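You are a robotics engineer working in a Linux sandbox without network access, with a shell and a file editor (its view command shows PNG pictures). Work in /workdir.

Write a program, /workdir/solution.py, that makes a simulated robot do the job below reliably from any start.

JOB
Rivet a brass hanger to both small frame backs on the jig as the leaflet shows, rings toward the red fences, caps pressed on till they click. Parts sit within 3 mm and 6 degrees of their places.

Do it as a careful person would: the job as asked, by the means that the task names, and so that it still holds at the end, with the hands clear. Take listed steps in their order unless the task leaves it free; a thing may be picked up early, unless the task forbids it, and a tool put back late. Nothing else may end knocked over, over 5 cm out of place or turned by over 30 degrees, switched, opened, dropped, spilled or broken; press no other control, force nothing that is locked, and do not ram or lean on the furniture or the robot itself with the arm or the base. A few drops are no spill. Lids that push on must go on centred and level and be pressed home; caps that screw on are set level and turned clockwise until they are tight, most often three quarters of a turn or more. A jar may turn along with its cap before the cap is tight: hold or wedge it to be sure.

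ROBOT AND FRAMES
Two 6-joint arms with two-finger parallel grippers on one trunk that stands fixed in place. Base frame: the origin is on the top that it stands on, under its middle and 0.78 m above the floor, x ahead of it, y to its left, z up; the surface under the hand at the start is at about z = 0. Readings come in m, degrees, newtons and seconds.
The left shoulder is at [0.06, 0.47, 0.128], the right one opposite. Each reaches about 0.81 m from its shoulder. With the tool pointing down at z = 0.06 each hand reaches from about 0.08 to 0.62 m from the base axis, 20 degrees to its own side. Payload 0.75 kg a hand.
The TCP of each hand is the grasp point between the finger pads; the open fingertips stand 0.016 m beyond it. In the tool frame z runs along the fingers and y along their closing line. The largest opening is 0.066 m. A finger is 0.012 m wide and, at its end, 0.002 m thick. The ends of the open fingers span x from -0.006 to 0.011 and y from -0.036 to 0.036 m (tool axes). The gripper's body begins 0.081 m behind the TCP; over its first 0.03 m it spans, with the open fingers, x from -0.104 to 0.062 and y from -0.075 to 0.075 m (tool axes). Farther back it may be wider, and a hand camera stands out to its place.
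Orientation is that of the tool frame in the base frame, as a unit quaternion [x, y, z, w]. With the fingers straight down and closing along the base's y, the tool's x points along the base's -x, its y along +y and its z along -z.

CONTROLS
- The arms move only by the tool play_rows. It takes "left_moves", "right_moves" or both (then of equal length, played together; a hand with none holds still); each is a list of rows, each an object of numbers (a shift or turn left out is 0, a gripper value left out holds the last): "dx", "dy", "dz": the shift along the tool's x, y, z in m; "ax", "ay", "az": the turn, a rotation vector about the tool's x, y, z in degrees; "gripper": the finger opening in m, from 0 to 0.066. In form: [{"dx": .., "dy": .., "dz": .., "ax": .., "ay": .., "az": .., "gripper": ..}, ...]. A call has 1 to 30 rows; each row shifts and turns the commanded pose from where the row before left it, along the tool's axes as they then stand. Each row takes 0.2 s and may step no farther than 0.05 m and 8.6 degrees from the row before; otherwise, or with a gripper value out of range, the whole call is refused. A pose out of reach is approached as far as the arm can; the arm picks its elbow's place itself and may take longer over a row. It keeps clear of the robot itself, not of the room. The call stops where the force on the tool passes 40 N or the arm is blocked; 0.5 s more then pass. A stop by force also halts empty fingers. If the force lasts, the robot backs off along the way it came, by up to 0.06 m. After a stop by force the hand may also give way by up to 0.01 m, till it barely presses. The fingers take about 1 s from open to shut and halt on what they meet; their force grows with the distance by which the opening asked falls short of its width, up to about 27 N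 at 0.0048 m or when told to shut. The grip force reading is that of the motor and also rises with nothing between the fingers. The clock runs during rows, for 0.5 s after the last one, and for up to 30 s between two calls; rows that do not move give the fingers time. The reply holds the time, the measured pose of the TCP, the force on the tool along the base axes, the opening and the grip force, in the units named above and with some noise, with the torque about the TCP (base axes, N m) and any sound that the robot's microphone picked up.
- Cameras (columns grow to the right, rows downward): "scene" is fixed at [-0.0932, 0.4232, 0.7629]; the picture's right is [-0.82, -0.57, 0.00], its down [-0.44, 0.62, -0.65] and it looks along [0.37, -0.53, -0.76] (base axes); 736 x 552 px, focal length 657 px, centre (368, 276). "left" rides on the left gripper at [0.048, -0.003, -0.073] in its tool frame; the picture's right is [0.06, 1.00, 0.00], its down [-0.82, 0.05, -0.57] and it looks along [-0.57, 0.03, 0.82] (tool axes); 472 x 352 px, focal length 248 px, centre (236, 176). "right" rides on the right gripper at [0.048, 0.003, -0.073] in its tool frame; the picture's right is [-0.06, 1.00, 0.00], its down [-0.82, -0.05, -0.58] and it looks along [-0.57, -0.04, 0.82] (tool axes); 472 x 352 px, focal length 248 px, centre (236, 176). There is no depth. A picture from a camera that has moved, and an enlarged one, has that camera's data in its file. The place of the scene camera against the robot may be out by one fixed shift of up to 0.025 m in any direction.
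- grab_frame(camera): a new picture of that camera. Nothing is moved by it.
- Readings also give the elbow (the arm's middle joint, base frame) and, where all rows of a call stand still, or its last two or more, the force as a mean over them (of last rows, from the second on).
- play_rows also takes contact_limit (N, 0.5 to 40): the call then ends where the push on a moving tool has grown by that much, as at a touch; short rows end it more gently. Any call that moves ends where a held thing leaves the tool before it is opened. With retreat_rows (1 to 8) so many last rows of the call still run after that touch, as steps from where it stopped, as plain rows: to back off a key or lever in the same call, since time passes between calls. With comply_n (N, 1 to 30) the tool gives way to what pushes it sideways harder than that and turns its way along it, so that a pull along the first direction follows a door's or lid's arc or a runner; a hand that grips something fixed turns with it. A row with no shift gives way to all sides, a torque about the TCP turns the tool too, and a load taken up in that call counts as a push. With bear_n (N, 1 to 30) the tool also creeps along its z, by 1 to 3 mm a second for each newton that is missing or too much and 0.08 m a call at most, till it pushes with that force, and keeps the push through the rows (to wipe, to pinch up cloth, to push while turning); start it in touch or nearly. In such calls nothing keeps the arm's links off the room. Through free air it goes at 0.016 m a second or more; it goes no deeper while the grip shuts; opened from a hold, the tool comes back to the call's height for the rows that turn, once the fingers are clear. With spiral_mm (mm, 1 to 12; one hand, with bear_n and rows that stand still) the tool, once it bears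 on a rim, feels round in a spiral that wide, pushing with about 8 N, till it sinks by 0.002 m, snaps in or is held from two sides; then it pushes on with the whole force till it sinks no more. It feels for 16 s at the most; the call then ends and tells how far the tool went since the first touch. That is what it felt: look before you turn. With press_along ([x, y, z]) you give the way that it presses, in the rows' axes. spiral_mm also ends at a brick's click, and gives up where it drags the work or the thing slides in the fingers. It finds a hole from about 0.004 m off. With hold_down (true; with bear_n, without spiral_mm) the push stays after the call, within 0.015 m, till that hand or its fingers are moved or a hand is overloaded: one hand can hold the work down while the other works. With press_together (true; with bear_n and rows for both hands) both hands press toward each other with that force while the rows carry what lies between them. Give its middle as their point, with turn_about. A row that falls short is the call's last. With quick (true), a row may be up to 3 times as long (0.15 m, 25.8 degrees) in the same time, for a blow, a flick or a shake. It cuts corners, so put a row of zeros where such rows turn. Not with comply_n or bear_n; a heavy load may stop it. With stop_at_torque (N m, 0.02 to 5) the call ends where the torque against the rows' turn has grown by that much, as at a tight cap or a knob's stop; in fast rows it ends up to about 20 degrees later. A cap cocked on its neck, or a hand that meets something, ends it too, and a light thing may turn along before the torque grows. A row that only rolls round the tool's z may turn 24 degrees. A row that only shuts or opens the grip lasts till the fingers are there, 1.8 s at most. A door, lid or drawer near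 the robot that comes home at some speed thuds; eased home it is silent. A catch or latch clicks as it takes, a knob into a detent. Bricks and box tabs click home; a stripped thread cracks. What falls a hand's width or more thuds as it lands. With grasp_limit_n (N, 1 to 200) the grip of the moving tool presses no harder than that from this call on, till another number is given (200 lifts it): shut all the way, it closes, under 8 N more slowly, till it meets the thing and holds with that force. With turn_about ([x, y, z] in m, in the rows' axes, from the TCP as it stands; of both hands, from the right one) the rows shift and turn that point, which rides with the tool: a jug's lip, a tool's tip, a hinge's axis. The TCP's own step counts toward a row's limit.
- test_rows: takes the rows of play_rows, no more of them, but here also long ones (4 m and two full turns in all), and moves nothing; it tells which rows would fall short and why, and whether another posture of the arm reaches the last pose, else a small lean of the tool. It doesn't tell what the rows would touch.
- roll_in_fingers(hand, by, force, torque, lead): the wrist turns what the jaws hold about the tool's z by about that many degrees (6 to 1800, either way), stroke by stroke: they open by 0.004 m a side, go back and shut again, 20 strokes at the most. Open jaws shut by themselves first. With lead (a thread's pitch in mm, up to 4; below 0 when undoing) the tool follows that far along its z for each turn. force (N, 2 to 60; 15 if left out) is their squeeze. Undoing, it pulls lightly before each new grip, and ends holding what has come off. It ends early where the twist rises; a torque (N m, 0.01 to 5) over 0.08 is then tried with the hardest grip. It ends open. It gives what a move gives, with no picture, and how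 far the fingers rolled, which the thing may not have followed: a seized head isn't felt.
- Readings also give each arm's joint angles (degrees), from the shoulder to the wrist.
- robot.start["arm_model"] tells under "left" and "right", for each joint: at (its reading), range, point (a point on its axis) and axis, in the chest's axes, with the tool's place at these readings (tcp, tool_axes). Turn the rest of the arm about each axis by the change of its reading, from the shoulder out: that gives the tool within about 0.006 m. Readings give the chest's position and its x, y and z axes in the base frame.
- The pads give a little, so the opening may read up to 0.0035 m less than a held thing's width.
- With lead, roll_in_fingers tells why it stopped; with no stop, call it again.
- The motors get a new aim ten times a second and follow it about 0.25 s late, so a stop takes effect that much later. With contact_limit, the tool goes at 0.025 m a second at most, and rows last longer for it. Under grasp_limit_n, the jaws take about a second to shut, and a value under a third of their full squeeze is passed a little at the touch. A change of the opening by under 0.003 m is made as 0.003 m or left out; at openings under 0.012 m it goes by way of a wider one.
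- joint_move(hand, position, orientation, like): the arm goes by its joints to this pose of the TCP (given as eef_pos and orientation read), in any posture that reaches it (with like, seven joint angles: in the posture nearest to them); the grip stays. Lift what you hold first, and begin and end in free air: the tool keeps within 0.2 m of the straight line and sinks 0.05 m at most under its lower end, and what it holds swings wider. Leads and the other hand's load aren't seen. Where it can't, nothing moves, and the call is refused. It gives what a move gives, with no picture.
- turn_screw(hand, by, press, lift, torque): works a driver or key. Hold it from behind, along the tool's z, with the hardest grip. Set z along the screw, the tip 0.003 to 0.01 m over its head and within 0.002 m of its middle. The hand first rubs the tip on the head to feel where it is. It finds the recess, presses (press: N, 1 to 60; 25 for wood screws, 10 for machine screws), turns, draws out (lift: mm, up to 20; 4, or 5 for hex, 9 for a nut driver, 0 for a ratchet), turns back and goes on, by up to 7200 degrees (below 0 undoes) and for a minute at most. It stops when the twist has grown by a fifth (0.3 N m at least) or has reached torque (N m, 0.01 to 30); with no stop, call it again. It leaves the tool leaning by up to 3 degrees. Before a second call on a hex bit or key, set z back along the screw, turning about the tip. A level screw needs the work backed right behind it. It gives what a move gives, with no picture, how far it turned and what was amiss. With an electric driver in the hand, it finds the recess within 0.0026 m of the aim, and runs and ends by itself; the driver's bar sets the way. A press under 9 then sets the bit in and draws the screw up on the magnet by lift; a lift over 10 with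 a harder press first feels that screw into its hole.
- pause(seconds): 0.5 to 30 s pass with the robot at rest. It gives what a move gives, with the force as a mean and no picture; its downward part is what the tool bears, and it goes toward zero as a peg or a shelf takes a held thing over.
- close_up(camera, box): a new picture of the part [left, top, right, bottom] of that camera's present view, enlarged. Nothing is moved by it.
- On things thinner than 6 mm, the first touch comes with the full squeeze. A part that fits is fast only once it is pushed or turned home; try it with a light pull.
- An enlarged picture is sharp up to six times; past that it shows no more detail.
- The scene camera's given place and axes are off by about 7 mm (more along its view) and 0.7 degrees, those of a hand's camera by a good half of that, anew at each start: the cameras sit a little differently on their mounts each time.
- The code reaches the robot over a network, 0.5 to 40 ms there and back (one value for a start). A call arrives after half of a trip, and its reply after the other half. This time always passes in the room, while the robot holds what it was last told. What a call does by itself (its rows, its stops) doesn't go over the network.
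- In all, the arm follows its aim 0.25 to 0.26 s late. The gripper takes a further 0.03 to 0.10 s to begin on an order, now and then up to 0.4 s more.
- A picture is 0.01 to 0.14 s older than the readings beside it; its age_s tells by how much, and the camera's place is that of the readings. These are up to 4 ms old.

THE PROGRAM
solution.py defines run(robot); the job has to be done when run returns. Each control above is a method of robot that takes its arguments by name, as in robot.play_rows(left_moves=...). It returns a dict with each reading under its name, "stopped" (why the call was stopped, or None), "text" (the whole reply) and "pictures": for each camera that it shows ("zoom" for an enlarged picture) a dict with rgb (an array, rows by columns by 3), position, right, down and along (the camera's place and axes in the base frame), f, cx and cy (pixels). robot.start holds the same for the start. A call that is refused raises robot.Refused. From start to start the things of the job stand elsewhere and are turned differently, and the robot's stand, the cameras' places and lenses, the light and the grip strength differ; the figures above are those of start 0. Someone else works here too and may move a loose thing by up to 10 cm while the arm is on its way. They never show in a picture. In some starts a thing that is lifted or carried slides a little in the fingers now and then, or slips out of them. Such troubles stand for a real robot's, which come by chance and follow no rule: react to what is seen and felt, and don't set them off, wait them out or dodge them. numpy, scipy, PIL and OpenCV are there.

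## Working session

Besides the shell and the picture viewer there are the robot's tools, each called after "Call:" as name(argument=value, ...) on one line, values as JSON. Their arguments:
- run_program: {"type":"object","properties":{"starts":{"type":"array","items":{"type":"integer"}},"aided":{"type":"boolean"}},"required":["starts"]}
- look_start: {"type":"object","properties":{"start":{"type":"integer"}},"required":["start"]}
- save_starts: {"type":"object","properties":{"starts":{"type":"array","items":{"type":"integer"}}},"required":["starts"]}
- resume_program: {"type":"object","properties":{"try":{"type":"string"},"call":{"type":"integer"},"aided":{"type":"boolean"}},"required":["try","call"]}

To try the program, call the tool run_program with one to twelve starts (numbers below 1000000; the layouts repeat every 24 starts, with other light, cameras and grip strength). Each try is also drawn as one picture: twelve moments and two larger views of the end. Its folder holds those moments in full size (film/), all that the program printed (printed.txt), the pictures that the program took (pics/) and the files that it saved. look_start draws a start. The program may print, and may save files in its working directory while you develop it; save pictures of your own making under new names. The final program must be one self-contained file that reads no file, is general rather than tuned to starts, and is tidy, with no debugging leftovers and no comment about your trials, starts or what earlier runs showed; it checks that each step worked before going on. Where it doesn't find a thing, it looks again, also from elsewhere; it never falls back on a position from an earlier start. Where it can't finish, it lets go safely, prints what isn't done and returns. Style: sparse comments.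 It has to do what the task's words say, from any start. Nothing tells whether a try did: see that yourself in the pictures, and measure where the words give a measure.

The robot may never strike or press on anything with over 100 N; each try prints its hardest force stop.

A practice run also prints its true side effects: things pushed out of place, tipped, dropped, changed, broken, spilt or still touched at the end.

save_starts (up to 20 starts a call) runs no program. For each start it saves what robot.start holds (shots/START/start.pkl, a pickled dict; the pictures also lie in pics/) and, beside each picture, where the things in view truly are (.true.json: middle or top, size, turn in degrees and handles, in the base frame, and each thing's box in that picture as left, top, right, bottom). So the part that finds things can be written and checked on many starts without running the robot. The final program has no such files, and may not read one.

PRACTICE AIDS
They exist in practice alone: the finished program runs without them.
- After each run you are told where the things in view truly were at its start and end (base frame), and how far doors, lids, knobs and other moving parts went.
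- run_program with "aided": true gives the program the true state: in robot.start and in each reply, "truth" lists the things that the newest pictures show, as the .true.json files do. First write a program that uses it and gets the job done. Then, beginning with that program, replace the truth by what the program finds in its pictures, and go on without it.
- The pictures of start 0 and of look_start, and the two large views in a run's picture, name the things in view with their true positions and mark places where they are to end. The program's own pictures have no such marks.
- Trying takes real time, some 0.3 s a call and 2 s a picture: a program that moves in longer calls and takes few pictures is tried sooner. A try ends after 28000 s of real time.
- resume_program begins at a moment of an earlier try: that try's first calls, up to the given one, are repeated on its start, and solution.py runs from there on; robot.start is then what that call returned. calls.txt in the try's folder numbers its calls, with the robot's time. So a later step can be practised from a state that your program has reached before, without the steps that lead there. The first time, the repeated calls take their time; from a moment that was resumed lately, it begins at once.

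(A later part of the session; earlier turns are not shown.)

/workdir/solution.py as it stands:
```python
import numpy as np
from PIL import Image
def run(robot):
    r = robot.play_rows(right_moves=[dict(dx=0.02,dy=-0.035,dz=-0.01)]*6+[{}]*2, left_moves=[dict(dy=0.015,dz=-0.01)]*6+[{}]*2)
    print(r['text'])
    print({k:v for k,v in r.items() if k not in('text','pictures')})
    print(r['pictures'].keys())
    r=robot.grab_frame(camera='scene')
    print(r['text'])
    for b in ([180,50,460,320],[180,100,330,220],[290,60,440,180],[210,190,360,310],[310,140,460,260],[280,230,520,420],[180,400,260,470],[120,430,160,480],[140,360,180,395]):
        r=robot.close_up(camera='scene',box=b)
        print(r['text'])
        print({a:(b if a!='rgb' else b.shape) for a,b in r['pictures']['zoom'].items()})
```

```bash
cd /workdir; ls -R runs/004_start1; head -c 5000 runs/004_start1/printed.txt; cat runs/004_start1/calls.txt; python3 -c "
import json,pickle,numpy as np
for s in range(24):
    t=json.load(open(f'shots/{s}/pics/000_scene.true.json'))
    st=pickle.load(open(f'shots/{s}/start.pkl','rb'))
    p=st['pictures']['scene']
    b=[h for h in t['things'] if h['name']=='riveting board'][0]
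    print('---',s,p['position'],b['centre'],b['yaw'], [(h['centre'],h['yaw']) for h in t['things'] if h['name'] in('small frame back',)])
    for h in sorted(t['things'],key=lambda h:h['name']):
        if h['name'] in('press rivet','rivet cap','split rivet'): print('  ',h['name'],h['centre'],np.round(np.array(h['centre'])-b['centre'],3)[:2],h['yaw'],h['tilt'],h.get('box'))
"
```

```text
runs/004_start1:
calls.txt
film
film.png
pics
printed.txt
solution.py

runs/004_start1/film:
00_0s.png
01_0s.png
02_0s.png
03_2s.png
04_2s.png
05_2s.png
06_2s.png
07_2s.png
08_2s.png
09_2s.png
10_2s.png
11_2s.png

runs/004_start1/pics:
000_left.json
000_left.png
000_right.json
000_right.png
000_scene.json
000_scene.png
002_scene.json
002_scene.png
003_zoom.json
003_zoom.png
004_zoom.json
004_zoom.png
005_zoom.json
005_zoom.png
006_zoom.json
006_zoom.png
007_zoom.json
007_zoom.png
008_zoom.json
008_zoom.png
009_zoom.json
009_zoom.png
010_zoom.json
010_zoom.png
011_zoom.json
011_zoom.png
clock: 2.1
left_eef_pos: [0.3493, 0.4105, 0.3297]
left_orientation: [0.001, 1.0, 0.001, -0.014]
left_force: [-0.6, 0.2, -3.9]
left_mean force: [0.15, -0.15, -4.31]
left_moment: [-0.1, -0.2, -0.02]
left_gripper_width: 0.0661
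left_grip_force: 0.1
left_joint angles: [11.5, -8.0, 0.0, 79.3, 0.2, 110.4, 11.4]
left_elbow: [0.0771, 0.467, 0.433]
right_eef_pos: [0.1653, -0.2699, 0.3451]
right_orientation: [-0.003, 1.0, -0.001, -0.002]
right_force: [2.6, 4.4, 4.3]
right_mean force: [2.36, 3.58, 4.02]
right_moment: [0.22, -0.1, 0.01]
right_gripper_width: 0.0661
right_grip_force: 0.1
right_joint angles: [62.1, -20.7, 0.0, 88.1, 0.2, 112.8, 61.9]
right_elbow: [0.0361, -0.515, 0.43]
left joints allow a turn about the tool's z of: [180.0, -160.0]
right joints allow a turn about the tool's z of: [110.0, -230.0]
chest position: [0.0001, 0.0001, 0.1279]
chest axes: [[1.0, 0.0, 0.0], [0.0, 1.0, 0.0], [0.0, 0.0, 1.0]]
{'stopped': None, 'clock': 2.1, 'left_eef_pos': [0.3493, 0.4105, 0.3297], 'left_orientation': [0.001, 1.0, 0.001, -0.014], 'left_force': [-0.6, 0.2, -3.9], 'left_mean force': [0.15, -0.15, -4.31], 'left_moment': [-0.1, -0.2, -0.02], 'left_gripper_width': 0.0661, 'left_grip_force': 0.1, 'left_joint angles': [11.5, -8.0, 0.0, 79.3, 0.2, 110.4, 11.4], 'left_elbow': [0.0771, 0.467, 0.433], 'right_eef_pos': [0.1653, -0.2699, 0.3451], 'right_orientation': [-0.003, 1.0, -0.001, -0.002], 'right_force': [2.6, 4.4, 4.3], 'right_mean force': [2.36, 3.58, 4.02], 'right_moment': [0.22, -0.1, 0.01], 'right_gripper_width': 0.0661, 'right_grip_force': 0.1, 'right_joint angles': [62.1, -20.7, 0.0, 88.1, 0.2, 112.8, 61.9], 'right_elbow': [0.0361, -0.515, 0.43], "left joints allow a turn about the tool's z of": [180.0, -160.0], "right joints allow a turn about the tool's z of": [110.0, -230.0], 'chest position': [0.0001, 0.0001, 0.1279], 'chest axes': [[1.0, 0.0, 0.0], [0.0, 1.0, 0.0], [0.0, 0.0, 1.0]], 'truth': [{'name': 'press rivet', 'centre': [0.339, 0.313, 0.007], 'size': [0.014, 0.014, 0.014], 'yaw': -129.0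, 'tilt': 0, 'foot_top_z': [0.0, 0.015]}, {'name': 'small frame back', 'centre': [0.285, 0.145, 0.05], 'size': [0.1, 0.18, 0.003], 'yaw': -90.0, 'tilt': 0, 'foot_top_z': [0.048, 0.051]}, {'name': 'brass hanger', 'centre': [0.284, 0.242, 0.027], 'size': [0.03, 0.051, 0.006], 'yaw': -90.0, 'tilt': 0, 'foot_top_z': [0.024, 0.03]}, {'name': 'press rivet', 'centre': [0.162, -0.315, 0.019], 'size': [0.014, 0.014, 0.014], 'yaw': 125.0, 'tilt': 0, 'foot_top_z': [0.012, 0.027]}, {'name': 'small frame back', 'centre': [0.285, -0.265, 0.05], 'size': [0.1, 0.18, 0.003], 'yaw': 90.0, 'tilt': 0, 'foot_top_z': [0.048, 0.051]}, {'name': 'brass hanger', 'centre': [0.283, -0.362, 0.027], 'size': [0.03, 0.051, 0.006], 'yaw': -90.0, 'tilt': 0, 'foot_top_z': [0.024, 0.03]}, {'name': 'rivet cap', 'centre': [0.442, 0.225, -0.002], 'size': [0.014, 0.014, 0.01], 'yaw': 89.0, 'tilt': 180, 'foot_top_z': [-0.007, 0.003]}, {'name': 'tile shard', 'centre': [0.391, 0.403, -0.004], 'size': [0.083, 0.081, 0.005], 'yaw': -90.0, 'tilt': 0, 'foot_top_z': [-0.007, -0.002]}, {'name': 'mortar lump', 'centre': [0.397, 0.474, 0.004], 'size': [0.058, 0.037, 0.021], 'yaw': -90.0, 'tilt': 0, 'foot_top_z': [-0.007, 0.014]}, {'name': 'rubber stamp', 'centre': [0.21, 0.34, 0.039], 'size': [0.062, 0.032, 0.078], 'yaw': -75.0, 'tilt': 0, 'foot_top_z': [0.0, 0.078], 'handles': [[0.21, 0.34, 0.061]]}, {'name': 'mortar lump', 'centre': [0.445, 0.409, -0.002], 'size': [0.028, 0.024, 0.011], 'yaw': -90.0, 'tilt': 0, 'foot_top_z': [-0.007, 0.004]}, {'name': 'ink pad', 'centre': [0.24, 0.49, 0.008], 'size': [0.11, 0.144, 0.016], 'yaw': -90.0, 'tilt': 0, 'foot_top_z': [0.0, 0.016]}, {'name': 'mortar lump', 'centre': [0.538, 0.439, 0.011], 'size': [0.085, 0.074, 0.036], 'yaw': -90.0, 'tilt': 0, 'foot_top_z': [-0.007, 0.029]}, {'name':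 'riveting jig', 'centre': [0.285, -0.06, 0.035], 'size': [0.24, 0.21, 0.046], 'yaw': -90.0, 'tilt': 0, 'foot_top_z': [0.012, 0.058]}, {'name': 'mortar crumb', 'centre': [0.437, 0.202, -0.004], 'size': [0.016, 0.017, 0.006], 'yaw': -101.0, 'tilt': 0, 'foot_top_z': [-0.007, -0.001]}, {'name': 'riveting board', 'centre': [0.285, -0.06, 0.024], 'size': [0.68, 0.28, 0.048], 'yaw': -90.0, 'tilt': 0, 'foot_top_z': [0.0, 0.048]}]}
dict_keys([])
taken
2.04 times; it has an f, cx and cy of its own
{'position': array([-0.2159,  0.4704,  0.647 ]), 'right': array([-0.6978, -0.7163,  0.    ]), 'down': array([-0.4216,  0.4107, -0.8084]), 'along': array([ 0.5791, -0.5641, -0.5886]), 'f': 1384.9, 'cx': 466.1, 'cy': 462.0, 'age_s': 0.124, 'rgb': (552, 736, 3)}
4.60 times; it has an f, cx and cy of its own
{'position': array([-0.2159,  0.4704,  0.647 ]), 'right': array([-0.6978, -0.7163,  0.    ]), 'down': array([-0.4216,  0.4107, -0.8084]), 'along': array([ 0.5791, -0.5641, -0.5886]), 'f': 3116.1, 'cx': 887.8, 'cy': 809.6, 'age_s': 0.111, 'rgb': (552, 736, 3)}
4.60 times; it has an f, cx and cy of its own
{'position': array([-0.2159,  0.4704,  0.647 ]), 'right': arra1 2.1 s play_rows
2 2.1 s grab_frame
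3 2.2 s close_up
4 2.2 s close_up
5 2.2 s close_up
6 2.2 s close_up
7 2.3 s close_up
8 2.3 s close_up
9 2.3 s close_up
10 2.3 s close_up
11 2.4 s close_up
--- 0 [-0.0932  0.4232  0.7629] [0.285, -0.06, 0.024] -90.0 [([0.285, 0.145, 0.05], -90.0), ([0.285, -0.265, 0.05], 90.0)]
   press rivet [0.117, 0.177, 0.005] [-0.168  0.237] 89.0 110 [345, 467, 359, 481]
   press rivet [0.184, -0.428, 0.005] [-0.101 -0.368] 1.0 110 [524, 172, 533, 180]
   rivet cap [0.355, 0.085, 0.017] [0.07  0.145] -70.0 0 None
   rivet cap [0.384, -0.259, 0.017] [ 0.099 -0.199] 86.0 0 None
--- 1 [-0.2159  0.4704  0.647 ] [0.285, -0.06, 0.024] -90.0 [([0.285, 0.145, 0.05], -90.0), ([0.285, -0.265, 0.05], 90.0)]
   press rivet [0.339, 0.313, 0.007] [0.054 0.373] -129.0 0 [133, 450, 146, 464]
   press rivet [0.162, -0.315, 0.019] [-0.123 -0.255] 125.0 0 [566, 284, 575, 295]
   rivet cap [0.442, 0.225, -0.002] [0.157 0.285] 89.0 180 [156, 372, 167, 383]
--- 2 [-0.1719 -0.6186  0.5688] [0.285, -0.06, 0.024] -90.0 [([0.285, 0.145, 0.05], -90.0), ([0.285, -0.265, 0.05], 90.0)]
   press rivet [0.309, 0.083, 0.019] [0.024 0.143] 169.0 0 [341, 273, 351, 284]
   press rivet [0.173, -0.232, 0.019] [-0.112 -0.172] -21.0 0 [413, 449, 427, 465]
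   rivet cap [0.4, 0.096, 0.017] [0.115 0.156] 156.0 0 [387, 250, 396, 260]
--- 3 [-0.111   0.4547  0.7344] [0.285, -0.06, 0.024] -90.0 [([0.285, 0.145, 0.05], -90.0), ([0.285, -0.265, 0.05], 90.0)]
   press rivet [0.176, 0.218, 0.019] [-0.109  0.278] 78.0 0 [283, 473, 295, 486]
   press rivet [0.208, -0.418, 0.007] [-0.077 -0.358] -84.0 0 [501, 192, 509, 202]
   rivet cap [0.454, 0.124, 0.0] [0.169 0.184] 76.0 87 [177, 326, 189, 337]
   rivet cap [0.403, -0.273, 0.017] [ 0.118 -0.213] 106.0 0 [365, 190, 373, 199]
--- 4 [-0.341   0.375   0.6974] [0.285, -0.06, 0.024] -90.0 [([0.285, 0.145, 0.05], -90.0), ([0.285, -0.265, 0.05], 90.0)]
   press rivet [0.149, 0.245, 0.019] [-0.136  0.305] -111.0 0 [237, 435, 250, 448]
   press rivet [0.273, -0.461, 0.007] [-0.012 -0.401] -125.0 0 [587, 198, 595, 207]
   rivet cap [0.416, -0.029, 0.017] [0.131 0.031] -6.0 0 None
   rivet cap [0.412, -0.253, 0.017] [ 0.127 -0.193] -10.0 0 [439, 193, 448, 203]
--- 5 [-0.054  -0.4536  0.8387] [0.285, -0.06, 0.024] -90.0 [([0.285, 0.145, 0.05], -90.0), ([0.285, -0.265, 0.05], 90.0)]
   press rivet [0.2, 0.205, 0.019] [-0.085  0.265] -170.0 0 [265, 223, 274, 233]
   press rivet [0.135, -0.163, 0.007] [-0.15  -0.103] 107.0 0 [354, 430, 365, 440]
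   rivet cap [0.395, 0.147, 0.017] [0.11  0.207] 37.0 0 [387, 197, 394, 206]
   rivet cap [0.395, -0.305, 0.017] [ 0.11  -0.245] -115.0 0 [578, 408, 589, 421]
--- 6 [-0.114   0.3829  0.7852] [0.285, -0.06, 0.024] -90.0 [([0.285, 0.145, 0.05], -90.0), ([0.285, -0.265, 0.05], 90.0)]
   press rivet [0.283, 0.3, 0.005] [-0.002  0.36 ] 92.0 110 [128, 404, 144, 419]
   rivet cap [0.39, 0.143, 0.017] [0.105 0.203] 68.0 0 None
   rivet cap [0.401, -0.299, 0.017] [ 0.116 -0.239] 128.0 0 [393, 60, 403, 70]
--- 7 [ 0.1005 -0.3354  0.9472] [0.335, -0.06, 0.024] -90.0 [([0.335, 0.145, 0.05], -90.0), ([0.335, -0.265, 0.05], 90.0)]
   press rivet [0.197, 0.021, 0.019] [-0.138  0.081] 74.0 0 [278, 292, 288, 302]
   press rivet [0.201, -0.099, 0.019] [-0.134 -0.039] -51.0 0 [325, 358, 336, 368]
   rivet cap [0.484, 0.087, 0.005] [0.149 0.147] -95.0 0 None
   rivet cap [0.405, -0.208, 0.017] [ 0.07  -0.148] 82.0 0 [491, 342, 502, 352]
   split rivet [0.468, -0.485, 0.012] [ 0.133 -0.425] -136.0 131 [663, 492, 670, 500]
--- 8 [-0.0315  0.4146  0.831 ] [0.285, -0.06, 0.024] -90.0 [([0.285, 0.145, 0.05], -90.0), ([0.285, -0.265, 0.05], 90.0)]
   press rivet [0.149, 0.204, 0.019] [-0.136  0.264] 95.0 0 [332, 442, 343, 453]
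   press rivet [0.151, -0.068, 0.019] [-0.134 -0.008] 25.0 0 [436, 284, 446, 295]
   rivet cap [0.434, 0.151, 0.005] [0.149 0.211] 130.0 0 [187, 309, 198, 320]
--- 9 [-0.1971  0.4433  0.6572] [0.335, -0.06, 0.024] -90.0 [([0.335, 0.145, 0.05], -90.0), ([0.335, -0.265, 0.05], 90.0)]
   press rivet [0.372, 0.306, 0.005] [0.037 0.366] 63.0 110 [52, 467, 69, 483]
   press rivet [0.283, -0.432, 0.007] [-0.052 -0.372] 12.0 0 [540, 218, 550, 229]
   rivet cap [0.456, 0.198, 0.017] [0.121 0.258] -79.0 0 [101, 367, 115, 381]
   rivet cap [0.467, -0.282, 0.017] [ 0.132 -0.222] -5.0 0 [383, 204, 393, 213]
--- 10 [-0.2768  0.465   0.5115] [0.285, -0.06, 0.024] -90.0 [([0.285, 0.145, 0.05], -90.0), ([0.285, -0.265, 0.05], 90.0)]
   press rivet [0.343, 0.24, 0.019] [0.058 0.3  ] -6.0 0 [126, 427, 140, 443]
   press rivet [0.146, -0.091, 0.019] [-0.139 -0.031] 131.0 0 [489, 390, 502, 405]
   rivet cap [0.382, 0.206, 0.017] [0.097 0.266] 50.0 0 [140, 399, 154, 413]
--- 11 [-0.4557  0.5766  1.0101] [0.285, -0.06, 0.024] -90.0 [([0.285, 0.145, 0.05], -90.0), ([0.285, -0.265, 0.05], 90.0)]
   press rivet [0.154, 0.317, 0.005] [-0.131  0.377] 0.0 110 [212, 424, 222, 434]
   press rivet [0.186, -0.269, 0.019] [-0.099 -0.209] 96.0 0 [457, 234, 464, 243]
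   rivet cap [0.44, 0.263, -0.002] [0.155 0.323] 116.0 180 None
   rivet cap [0.351, -0.204, 0.017] [ 0.066 -0.144] -102.0 0 [373, 208, 381, 216]
--- 12 [-0.078  -0.537   0.8474] [0.335, -0.06, 0.024] -90.0 [([0.335, 0.145, 0.05], -90.0), ([0.335, -0.265, 0.05], 90.0)]
   press rivet [0.201, 0.294, 0.007] [-0.134  0.354] 159.0 0 [249, 183, 257, 192]
   press rivet [0.244, -0.411, 0.007] [-0.091 -0.351] 113.0 0 [520, 495, 531, 507]
   rivet cap [0.471, 0.098, 0.017] [0.136 0.158] -10.0 0 None
   rivet cap [0.47, -0.124, 0.017] [ 0.135 -0.064] -69.0 0 None
--- 13 [ 0.0227 -0.5903  0.7872] [0.285, -0.06, 0.024] -90.0 [([0.285, 0.145, 0.05], -90.0), ([0.285, -0.265, 0.05], 90.0)]
   press rivet [0.261, 0.318, 0.007] [-0.024  0.378] -113.0 0 [309, 170, 316, 178]
   press rivet [0.213, -0.394, 0.019] [-0.072 -0.334] 61.0 0 [445, 490, 456, 501]
   rivet cap [0.424, 0.104, 0.017] [0.139 0.164] -1.0 0 [423, 210, 430, 218]
   rivet cap [0.412, -0.318, 0.017] [ 0.127 -0.258] 0.0 0 [540, 390, 551, 401]
--- 14 [-0.2273  0.4035  0.668 ] [0.285, -0.06, 0.024] -90.0 [([0.285, 0.145, 0.05], -90.0), ([0.285, -0.265, 0.05], 90.0)]
   press rivet [0.225, 0.216, 0.019] [-0.06   0.276] 89.0 0 [194, 479, 208, 494]
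   press rivet [0.167, -0.244, 0.019] [-0.118 -0.184] -32.0 0 [516, 297, 526, 310]
   rivet cap [0.41, 0.09, 0.017] [0.125 0.15 ] -123.0 0 [195, 330, 206, 340]
   rivet cap [0.347, -0.207, 0.017] [ 0.062 -0.147] -144.0 0 [397, 251, 407, 262]
--- 15 [-0.3481  0.4789  0.598 ] [0.285, -0.06, 0.024] -90.0 [([0.285, 0.145, 0.05], -90.0), ([0.285, -0.265, 0.05], 90.0)]
   press rivet [0.17, 0.219, 0.019] [-0.115  0.279] -143.0 0 [266, 476, 279, 492]
   press rivet [0.256, -0.201, 0.019] [-0.029 -0.141] -166.0 0 [497, 310, 507, 322]
   rivet cap [0.35, 0.227, 0.017] [0.065 0.287] -155.0 0 [184, 392, 197, 405]
   rivet cap [0.416, -0.367, 0.017] [ 0.131 -0.307] -156.0 0 [500, 238, 509, 245]
--- 16 [-0.2178  0.5548  0.467 ] [0.285, -0.06, 0.024] -90.0 [([0.285, 0.145, 0.05], -90.0), ([0.285, -0.265, 0.05], 90.0)]
   press rivet [0.18, 0.088, 0.019] [-0.105  0.148] -2.0 0 [303, 447, 317, 464]
   press rivet [0.19, -0.45, 0.007] [-0.095 -0.39 ] 8.0 0 [528, 279, 538, 290]
   rivet cap [0.383, 0.187, 0.017] [0.098 0.247] 135.0 0 [83, 423, 98, 439]
   rivet cap [0.409, -0.25, 0.017] [ 0.124 -0.19 ] 175.0 0 [332, 281, 342, 290]
--- 17 [-0.0856  0.3687  0.8395] [0.285, -0.06, 0.024] -90.0 [([0.285, 0.145, 0.05], -90.0), ([0.285, -0.265, 0.05], 90.0)]
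   press rivet [0.118, 0.06, 0.005] [-0.167  0.12 ] 4.0 110 [359, 405, 372, 419]
   press rivet [0.173, -0.331, 0.019] [-0.112 -0.271] -54.0 0 [479, 174, 489, 185]
   rivet cap [0.357, 0.083, 0.017] [0.072 0.143] 58.0 0 [193, 320, 205, 330]
--- 18 [-0.3237  0.5154  0.4011] [0.285, -0.06, 0.024] -90.0 [([0.285, 0.145, 0.05], -90.0), ([0.285, -0.265, 0.05], 90.0)]
   press rivet [0.165, 0.201, 0.019] [-0.12   0.261] 94.0 0 [246, 476, 263, 496]
   rivet cap [0.392, 0.088, 0.017] [0.107 0.148] -177.0 0 None
   rivet cap [0.413, -0.205, 0.017] [ 0.128 -0.145] 130.0 0 None
--- 19 [-0.1838  0.5173  0.5844] [0.335, -0.06, 0.024] -90.0 [([0.335, 0.145, 0.05], -90.0), ([0.335, -0.265, 0.05], 90.0)]
   press rivet [0.217, 0.227, 0.019] [-0.118  0.287] -108.0 0 [219, 497, 234, 515]
   press rivet [0.319, -0.437, 0.007] [-0.016 -0.377] 124.0 0 [487, 223, 496, 233]
   rivet cap [0.466, 0.195, 0.017] [0.131 0.255] -119.0 0 [97, 374, 111, 387]
   rivet cap [0.464, -0.174, 0.017] [ 0.129 -0.114] -138.0 0 None
--- 20 [-0.0552 -0.6013  0.818 ] [0.285, -0.06, 0.024] -90.0 [([0.285, 0.145, 0.05], -90.0), ([0.285, -0.265, 0.05], 90.0)]
   press rivet [0.159, 0.236, 0.019] [-0.126  0.296] 38.0 0 [274, 208, 281, 217]
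   press rivet [0.319, -0.417, 0.007] [ 0.034 -0.357] 61.0 0 [555, 479, 566, 490]
   rivet cap [0.356, 0.308, 0.0] [0.071 0.368] 1.0 90 [352, 165, 360, 173]
   rivet cap [0.413, -0.042, 0.017] [0.128 0.018] 34.0 0 [471, 263, 476, 273]
--- 21 [-0.1448  0.4771  0.6273] [0.285, -0.06, 0.024] -90.0 [([0.285, 0.145, 0.05], -90.0), ([0.285, -0.265, 0.05], 90.0)]
   press rivet [0.336, 0.205, 0.019] [0.051 0.265] -137.0 0 [156, 427, 170, 442]
   press rivet [0.22, -0.386, 0.019] [-0.065 -0.326] 61.0 0 [510, 215, 520, 226]
   rivet cap [0.415, 0.175, 0.017] [0.13  0.235] -70.0 0 [129, 379, 143, 393]
   rivet cap [0.402, -0.222, 0.017] [ 0.117 -0.162] -102.0 0 [350, 226, 359, 236]
--- 22 [-0.1794  0.3338  0.777 ] [0.285, -0.06, 0.024] -90.0 [([0.285, 0.145, 0.05], -90.0), ([0.285, -0.265, 0.05], 90.0)]
   press rivet [0.337, 0.252, 0.019] [0.052 0.312] 94.0 0 [144, 389, 155, 402]
   press rivet [0.305, -0.462, 0.007] [ 0.02  -0.402] 70.0 0 [547, 152, 555, 162]
   rivet cap [0.386, 0.214, 0.017] [0.101 0.274] -47.0 0 [150, 346, 162, 359]
   rivet cap [0.392, -0.361, 0.017] [ 0.107 -0.301] -113.0 0 [465, 148, 474, 158]
--- 23 [-0.1566  0.4957  0.6855] [0.285, -0.06, 0.024] -90.0 [([0.285, 0.145, 0.05], -90.0), ([0.285, -0.265, 0.05], 90.0)]
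   press rivet [0.151, 0.158, 0.019] [-0.134  0.218] -140.0 0 [322, 486, 336, 501]
   press rivet [0.124, -0.213, 0.005] [-0.161 -0.153] -89.0 110 [513, 312, 526, 323]
   rivet cap [0.424, 0.17, 0.017] [0.139 0.23 ] 50.0 0 [140, 376, 153, 389]
   rivet cap [0.409, -0.298, 0.017] [ 0.124 -0.238] 176.0 0 [381, 205, 390, 214]
```

View /workdir/runs/004_start1/pics/003_zoom.png

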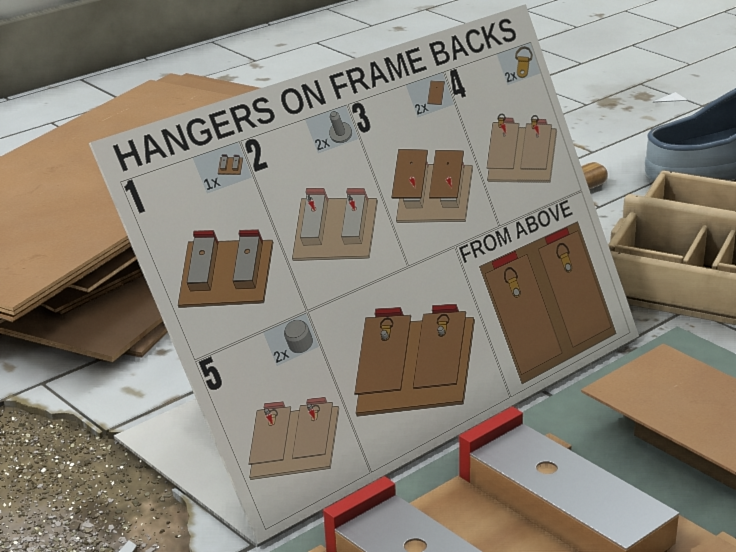

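```bash
cd /workdir; mkdir -p tools; cat > tools/mont.py <<'EOF'
import sys
from PIL import Image, ImageDraw
def mont(files,out,cols=2,w=None,label=True):
    ims=[Image.open(f).convert('RGB') for f in files]
    if w: ims=[i.resize((w,int(i.height*w/i.width)),Image.LANCZOS) for i in ims]
    W=max(i.width for i in ims);H=max(i.height for i in ims)
    M=Image.new('RGB',(W*cols,H*((len(ims)+cols-1)//cols)))
    for k,i in enumerate(ims):
        if label: ImageDraw.Draw(i).text((3,3),'/'.join(files[k].split('/')[-3::2]),fill=(255,255,0))
        M.paste(i,((k%cols)*W,(k//cols)*H))
    M.save(out)
if __name__=='__main__':
    mont(sys.argv[4:],sys.argv[1],int(sys.argv[2]),int(sys.argv[3]) or None)
EOF
P=runs/004_start1/pics; python3 tools/mont.py /tmp/a.png 2 0 $P/004_zoom.png $P/005_zoom.png $P/006_zoom.png $P/007_zoom.png;  python3 tools/mont.py /tmp/b.png 2 0 $P/008_zoom.png $P/009_zoom.png $P/010_zoom.png $P/011_zoom.png
```

```text
(no output)
```

View /tmp/a.png

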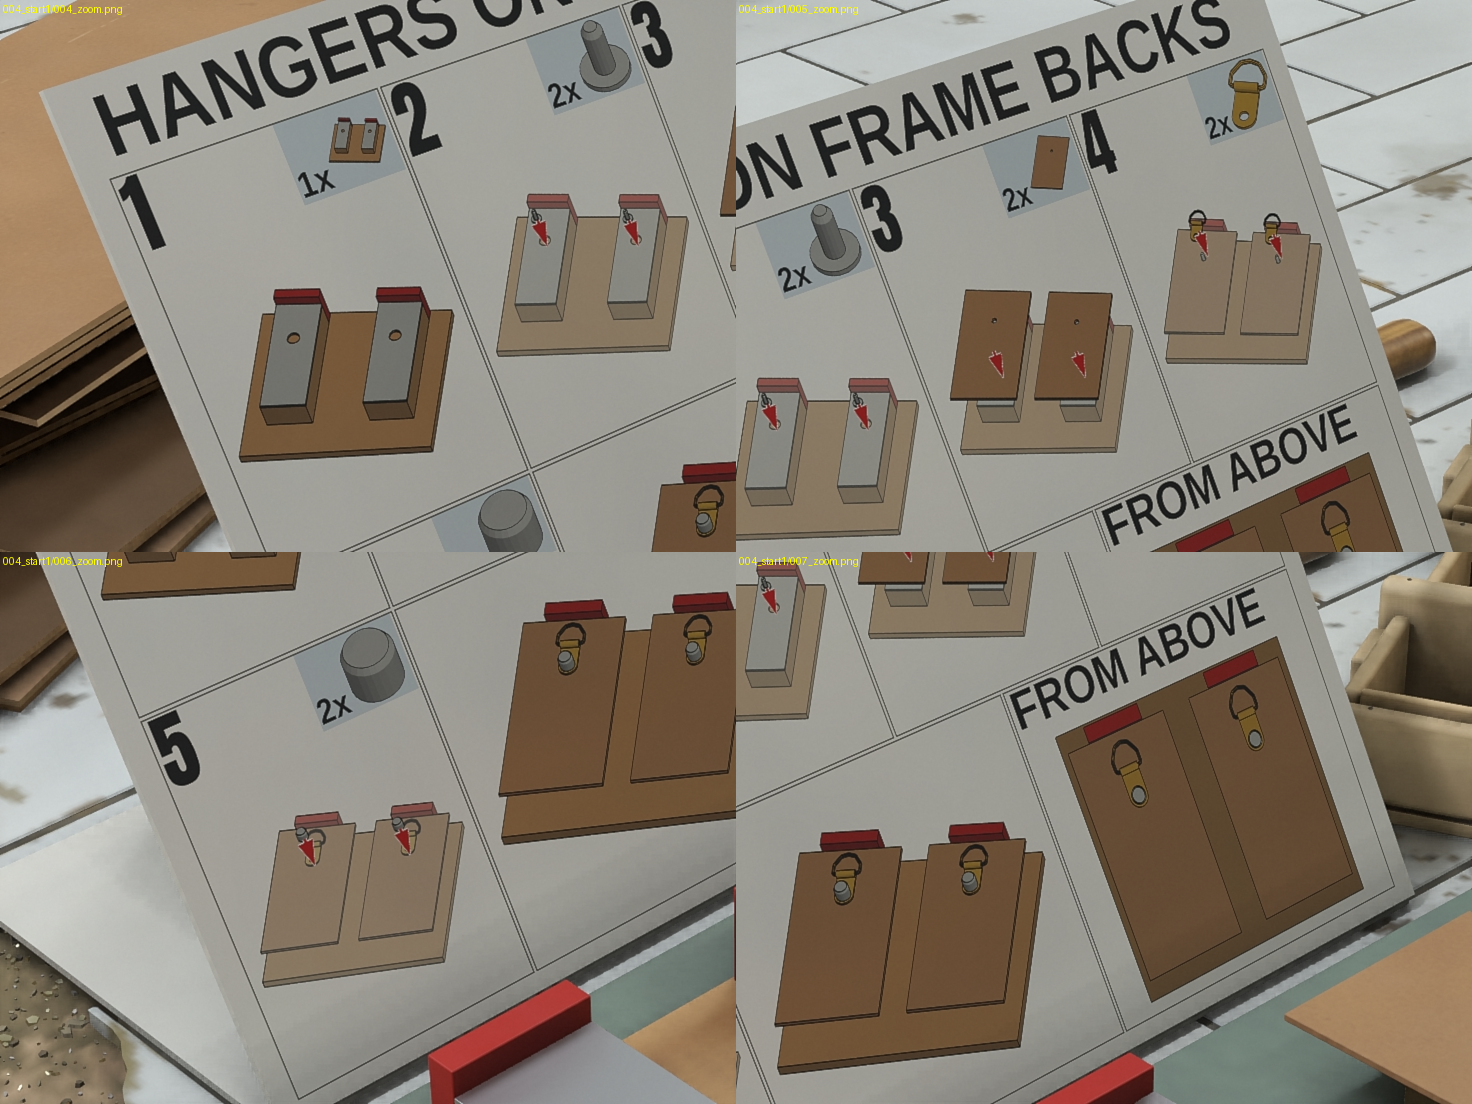

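View /tmp/b.png

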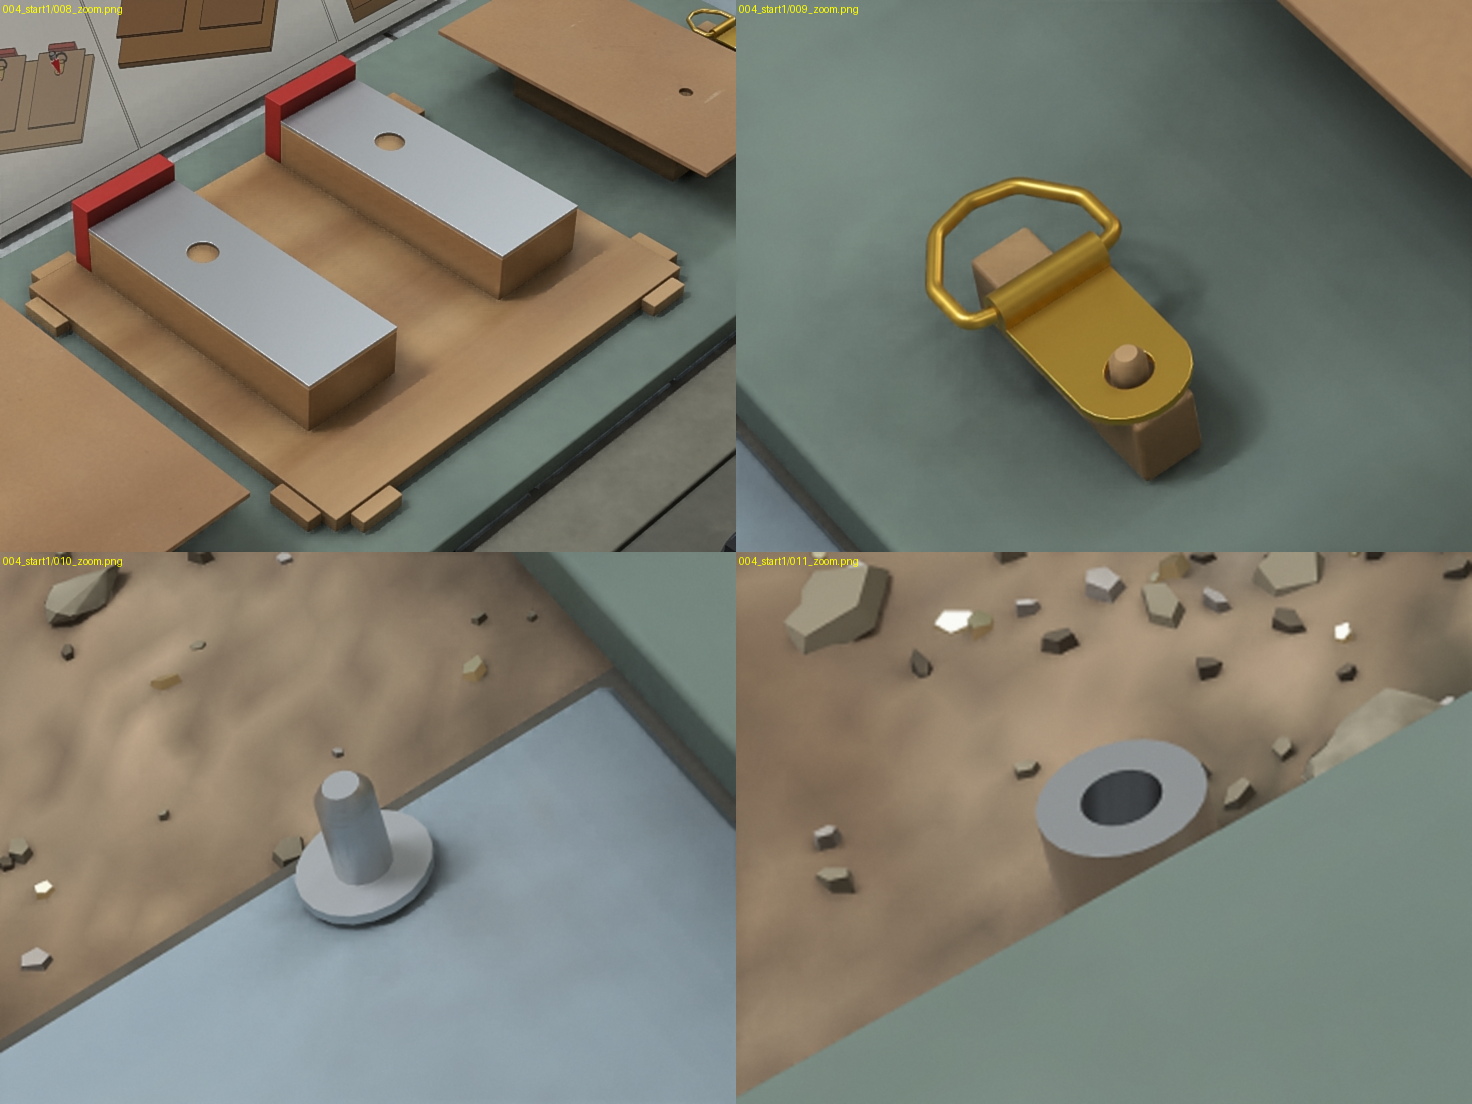

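```bash
cd /workdir; mkdir -p dev; cat > dev/base0.py <<'EOF'
import numpy as np, pickle
from scipy.spatial.transform import Rotation as Rot
np.set_printoptions(precision=4, suppress=True, linewidth=160)
DOWN = np.diag([-1.0, 1.0, -1.0])
def Rz(a): return Rot.from_euler('z', a, degrees=True).as_matrix()
def Ry(a): return Rot.from_euler('y', a, degrees=True).as_matrix()
def Rx(a): return Rot.from_euler('x', a, degrees=True).as_matrix()
LOG=[]
class Arm:
    def __init__(s, robot, side):
        s.robot, s.side = robot, side
        s.read(robot.start); s.cp, s.cR = s.p.copy(), s.R.copy()
    def read(s, r):
        s.r=r
        s.p = np.array(r[s.side+'_eef_pos']); s.R = Rot.from_quat(r[s.side+'_orientation']).as_matrix()
        s.f = np.array(r.get(s.side+'_mean force', r[s.side+'_force'])); s.w=r[s.side+'_gripper_width']; s.q=np.array(r[s.side+'_joint angles'])
    def rows(s, p, R, step=0.03, turn=8):
        rv = Rot.from_matrix(s.cR.T@R).as_rotvec(degrees=True)
        n = int(max(1, np.ceil(np.linalg.norm(p-s.cp)/step), np.ceil(np.linalg.norm(rv)/turn)))
        out=[]; Rc=s.cR.copy()
        for i in range(n):
            d = Rc.T@((p-s.cp)/n)
            out.append(dict(dx=d[0],dy=d[1],dz=d[2],ax=rv[0]/n,ay=rv[1]/n,az=rv[2]/n))
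            Rc = Rc@Rot.from_rotvec(rv/n,degrees=True).as_matrix()
        return out
    def go(s, p, R=None, g=None, step=0.03, still=2, **kw):
        p=np.array(p,float); R=s.cR if R is None else R
        rows = s.rows(p,R,step)+[{} for _ in range(still)]
        if g is not None: rows[0]['gripper']=g
        for i in range(0,len(rows),30):
            r = s.robot.play_rows(**{s.side+'_moves':[{k:float(v) for k,v in x.items()} for x in rows[i:i+30]]}, **kw)
            s.read(r)
            if r['stopped']: print('STOP', r['stopped']); break
        s.cp, s.cR = p, R
        print(s.side,'cmd',p,'err mm',(s.p-p)*1e3,'rot',Rot.from_matrix(s.R@R.T).as_rotvec(degrees=True).round(2),'f',s.f,'w',s.w,'q',s.q)
        return r
def pic(robot,cam,box=None):
    r = robot.grab_frame(camera=cam) if box is None else robot.close_up(camera=cam,box=[int(b) for b in box])
    return r['pictures'][cam if box is None else 'zoom']
def proj(c,P):
    d=np.asarray(P,float)-c['position']; z=d@c['along']
    return np.stack([c['cx']+c['f']*(d@c['right'])/z, c['cy']+c['f']*(d@c['down'])/z],-1)
def zoom_at(robot,cam,c,P,half):
    u,v=proj(c,P); h=half*c['f']/((np.array(P)-c['position'])@c['along'])
    H,W=c['rgb'].shape[:2]
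    return pic(robot,cam,[max(0,u-h),max(0,v-.75*h),min(W,u+h),min(H,v+.75*h)])
EOF
cat dev/base0.py > solution.py; cat >> solution.py <<'EOF'
def run(robot):
    L,R=Arm(robot,'left'),Arm(robot,'right')
    sc=robot.start['pictures']['scene']
    L.go([0.3,0.35,0.3],DOWN)
    R.go([0.325,-0.12,0.15],DOWN)
    R.go(R.cp); R.go(R.cp)
    pic(robot,'right')
    zoom_at(robot,'scene',sc,R.p+[0,0,0.06],0.14)
    for d in ([1,0,0],[0,1,0],[0,0,1],[-1,0,0],[0,-1,0],[0,0,-1]):
        for k in range(5):
            R.go(R.cp+np.array(d)*0.001)
    R.go([0.325,-0.12,0.09],DOWN,g=0.02)
    pic(robot,'right')
    pic(robot,'right',[157,80,315,198])
    R.go([0.325,-0.12,0.09],DOWN,g=0.0,still=6)
    pic(robot,'right')
    pic(robot,'right',[196,100,276,160])
    zoom_at(robot,'scene',sc,R.p+[0,0,0.0],0.07)
    R.go([0.30,-0.06,0.2],Rz(45)@DOWN)
    pic(robot,'right')
    zoom_at(robot,'scene',sc,R.p+[0,0,0.06],0.14)
    R.go([0.30,-0.06,0.2],Rz(-45)@DOWN)
    pic(robot,'right')
    zoom_at(robot,'scene',sc,R.p+[0,0,0.06],0.14)
    print(R.r['text'])
EOF
```

```text
(no output)
```

Call:
run_program(starts=[1])

```text
start 1: the program ran to its end; ended at 48 s after 49 calls; force stops 0; side effects: none; picture: runs/005_start1/film.png
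truly, at the start (base frame, m): press rivet middle [0.339, 0.313, 0.007], turned -129.0 degrees; small frame back middle [0.285, 0.145, 0.05], turned -90.0 degrees; brass hanger middle [0.284, 0.242, 0.027], turned -90.0 degrees; press rivet middle [0.162, -0.315, 0.019], turned 125.0 degrees; small frame back middle [0.285, -0.265, 0.05], turned 90.0 degrees; brass hanger middle [0.283, -0.362, 0.027], turned -90.0 degrees; rivet cap middle [0.442, 0.225, -0.002], turned 89.0 degrees; riveting jig middle [0.285, -0.06, 0.035], turned -90.0 degrees; riveting board middle [0.285, -0.06, 0.024], turned -90.0 degrees; rubber stamp middle [0.21, 0.34, 0.039], turned -75.0 degrees; tile shard middle [0.391, 0.403, -0.004], turned -90.0 degrees; mortar lump middle [0.445, 0.409, -0.002], turned -90.0 degrees; mortar lump middle [0.397, 0.474, 0.004], turned -90.0 degrees; mortar crumb middle [0.437, 0.202, -0.004], turned -101.0 degrees; riveting leaflet middle [0.54, -0.16, 0.133], turned -90.0 degrees; ink pad middle [0.24, 0.49, 0.008], turned -90.0 degrees
truly, at the end (base frame, m): press rivet middle [0.339, 0.313, 0.007], turned -129.0 degrees; small frame back middle [0.285, 0.145, 0.05], turned -90.0 degrees; brass hanger middle [0.284, 0.242, 0.027], turned -90.0 degrees; press rivet middle [0.162, -0.315, 0.019], turned 125.0 degrees; small frame back middle [0.285, -0.265, 0.05], turned 90.0 degrees; brass hanger middle [0.283, -0.362, 0.027], turned -90.0 degrees; rivet cap middle [0.442, 0.225, -0.002], turned 89.0 degrees; riveting jig middle [0.285, -0.06, 0.035], turned -90.0 degrees; riveting board middle [0.285, -0.06, 0.024], turned -90.0 degrees; riveting leaflet middle [0.54, -0.16, 0.133], turned -90.0 degrees; rubber stamp middle [0.21, 0.34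, 0.039], turned -75.0 degrees; tile shard middle [0.391, 0.403, -0.004], turned -90.0 degrees; ink pad middle [0.24, 0.49, 0.008], turned -90.0 degrees; mortar lump middle [0.397, 0.474, 0.004], turned -90.0 degrees; mortar lump middle [0.445, 0.409, -0.002], turned -90.0 degrees; tile shard middle [0.512, 0.117, -0.004], turned -90.0 degrees
q [52.9 17.5  0.  81.2  0.3 82.  53. ]
right cmd [ 0.325 -0.119  0.155] err mm [ 0.1  1.5 -4.5] rot [-0.46  0.69 -0.11] f [5.7  7.96 1.52] w 0.0661 q [52.9 17.5  0.  81.3  0.3 81.9 52.9]
right cmd [ 0.325 -0.12   0.155] err mm [-0.3  1.8 -5.3] rot [-0.46  0.69 -0.11] f [5.74 8.07 1.03] w 0.0661 q [52.9 17.5  0.  81.6  0.3 81.8 52.9]
right cmd [ 0.325 -0.12   0.154] err mm [-0.3  1.7 -4.6] rot [-0.46  0.69 -0.11] f [5.5  7.49 1.11] w 0.0661 q [52.9 17.4  0.  81.8  0.3 81.6 52.9]
right cmd [ 0.325 -0.12   0.153] err mm [-0.3  1.7 -3.6] rot [-0.34  0.69 -0.11] f [5.15 6.84 1.42] w 0.0661 q [52.9 17.3  0.  81.8  0.3 81.5 52.9]
right cmd [ 0.325 -0.12   0.152] err mm [-0.1  1.8 -3. ] rot [-0.23  0.57 -0.11] f [5.07 7.42 1.4 ] w 0.0661 q [52.9 17.3  0.  81.9  0.3 81.3 52.9]
right cmd [ 0.325 -0.12   0.151] err mm [-0.5  1.4 -3.9] rot [-0.34  0.69 -0.11] f [5.36 7.44 1.4 ] w 0.0661 q [52.9 17.3  0.  82.3  0.3 81.  52.9]
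right cmd [ 0.325 -0.12   0.15 ] err mm [-0.3  1.6 -3. ] rot [-0.23  0.57 -0.11] f [4.97 6.14 1.85] w 0.0661 q [52.9 17.3  0.  82.3  0.3 80.9 52.9]
right cmd [ 0.325 -0.12   0.09 ] err mm [0.  1.1 5.7] rot [ 0.69 -0.23 -0.23] f [1.11 1.15 2.97] w 0.0201 q [52.9 18.9  0.  89.9  0.3 70.5 52.9]
right cmd [ 0.325 -0.12   0.09 ] err mm [-0.1  1.1  4.6] rot [ 0.69 -0.23 -0.23] f [1.08 1.   3.04] w 0.0 q [52.9 19.   0.  90.1  0.3 70.3 52.9]
right cmd [ 0.3  -0.06  0.2 ] err mm [-1.  -1.6  1.1] rot [ 0.06  0.15 -0.33] f [-4.8  -8.4  -3.81] w 0.0 q [59.6 23.4  0.  62.5  0.2 94.1 15. ]
right cmd [ 0.3  -0.06  0.2 ] err mm [-0.7 -1.5  1.3] rot [0.04 0.11 0.33] f [-4.66 -8.07 -3.3 ] w 0.0 q [ 59.6  23.6   0.   62.2   0.2  94.2 104.1]
clock: 47.8
left_eef_pos: [0.3, 0.3501, 0.2997]
left_orientation: [0.0, 1.0, 0.0, 0.0]
left_force: [0.9, 0.0, 0.2]
left_mean force: [0.86, -0.21, 0.19]
left_moment: [-0.02, 0.03, -0.01]
left_gripper_width: 0.0661
left_grip_force: 0.0
left_joint angles: [26.5, -15.8, 0.0, 93.0, 0.0, 102.8, 26.5]
left_elbow: [0.0378, 0.481, 0.4332]
right_eef_pos: [0.2993, -0.0615, 0.2013]
right_orientation: [0.38, 0.925, 0.0, -0.001]
right_force: [-5.2, -7.6, -3.2]
right_mean force: [-4.66, -8.07, -3.3]
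right_moment: [0.19, -0.05, 0.04]
right_gripper_width: 0.0
right_grip_force: 24.0
right_joint angles: [59.6, 23.6, 0.0, 62.2, 0.2, 94.2, 104.1]
right_elbow: [0.148, -0.3201, 0.3789]
right joints allow a turn about the tool's z of: [70.0, -280.0]
chest position: [0.0001, 0.0001, 0.1279]
chest axes: [[1.0, 0.0, 0.0], [0.0, 1.0, 0.0], [0.0, 0.0, 1.0]]
```

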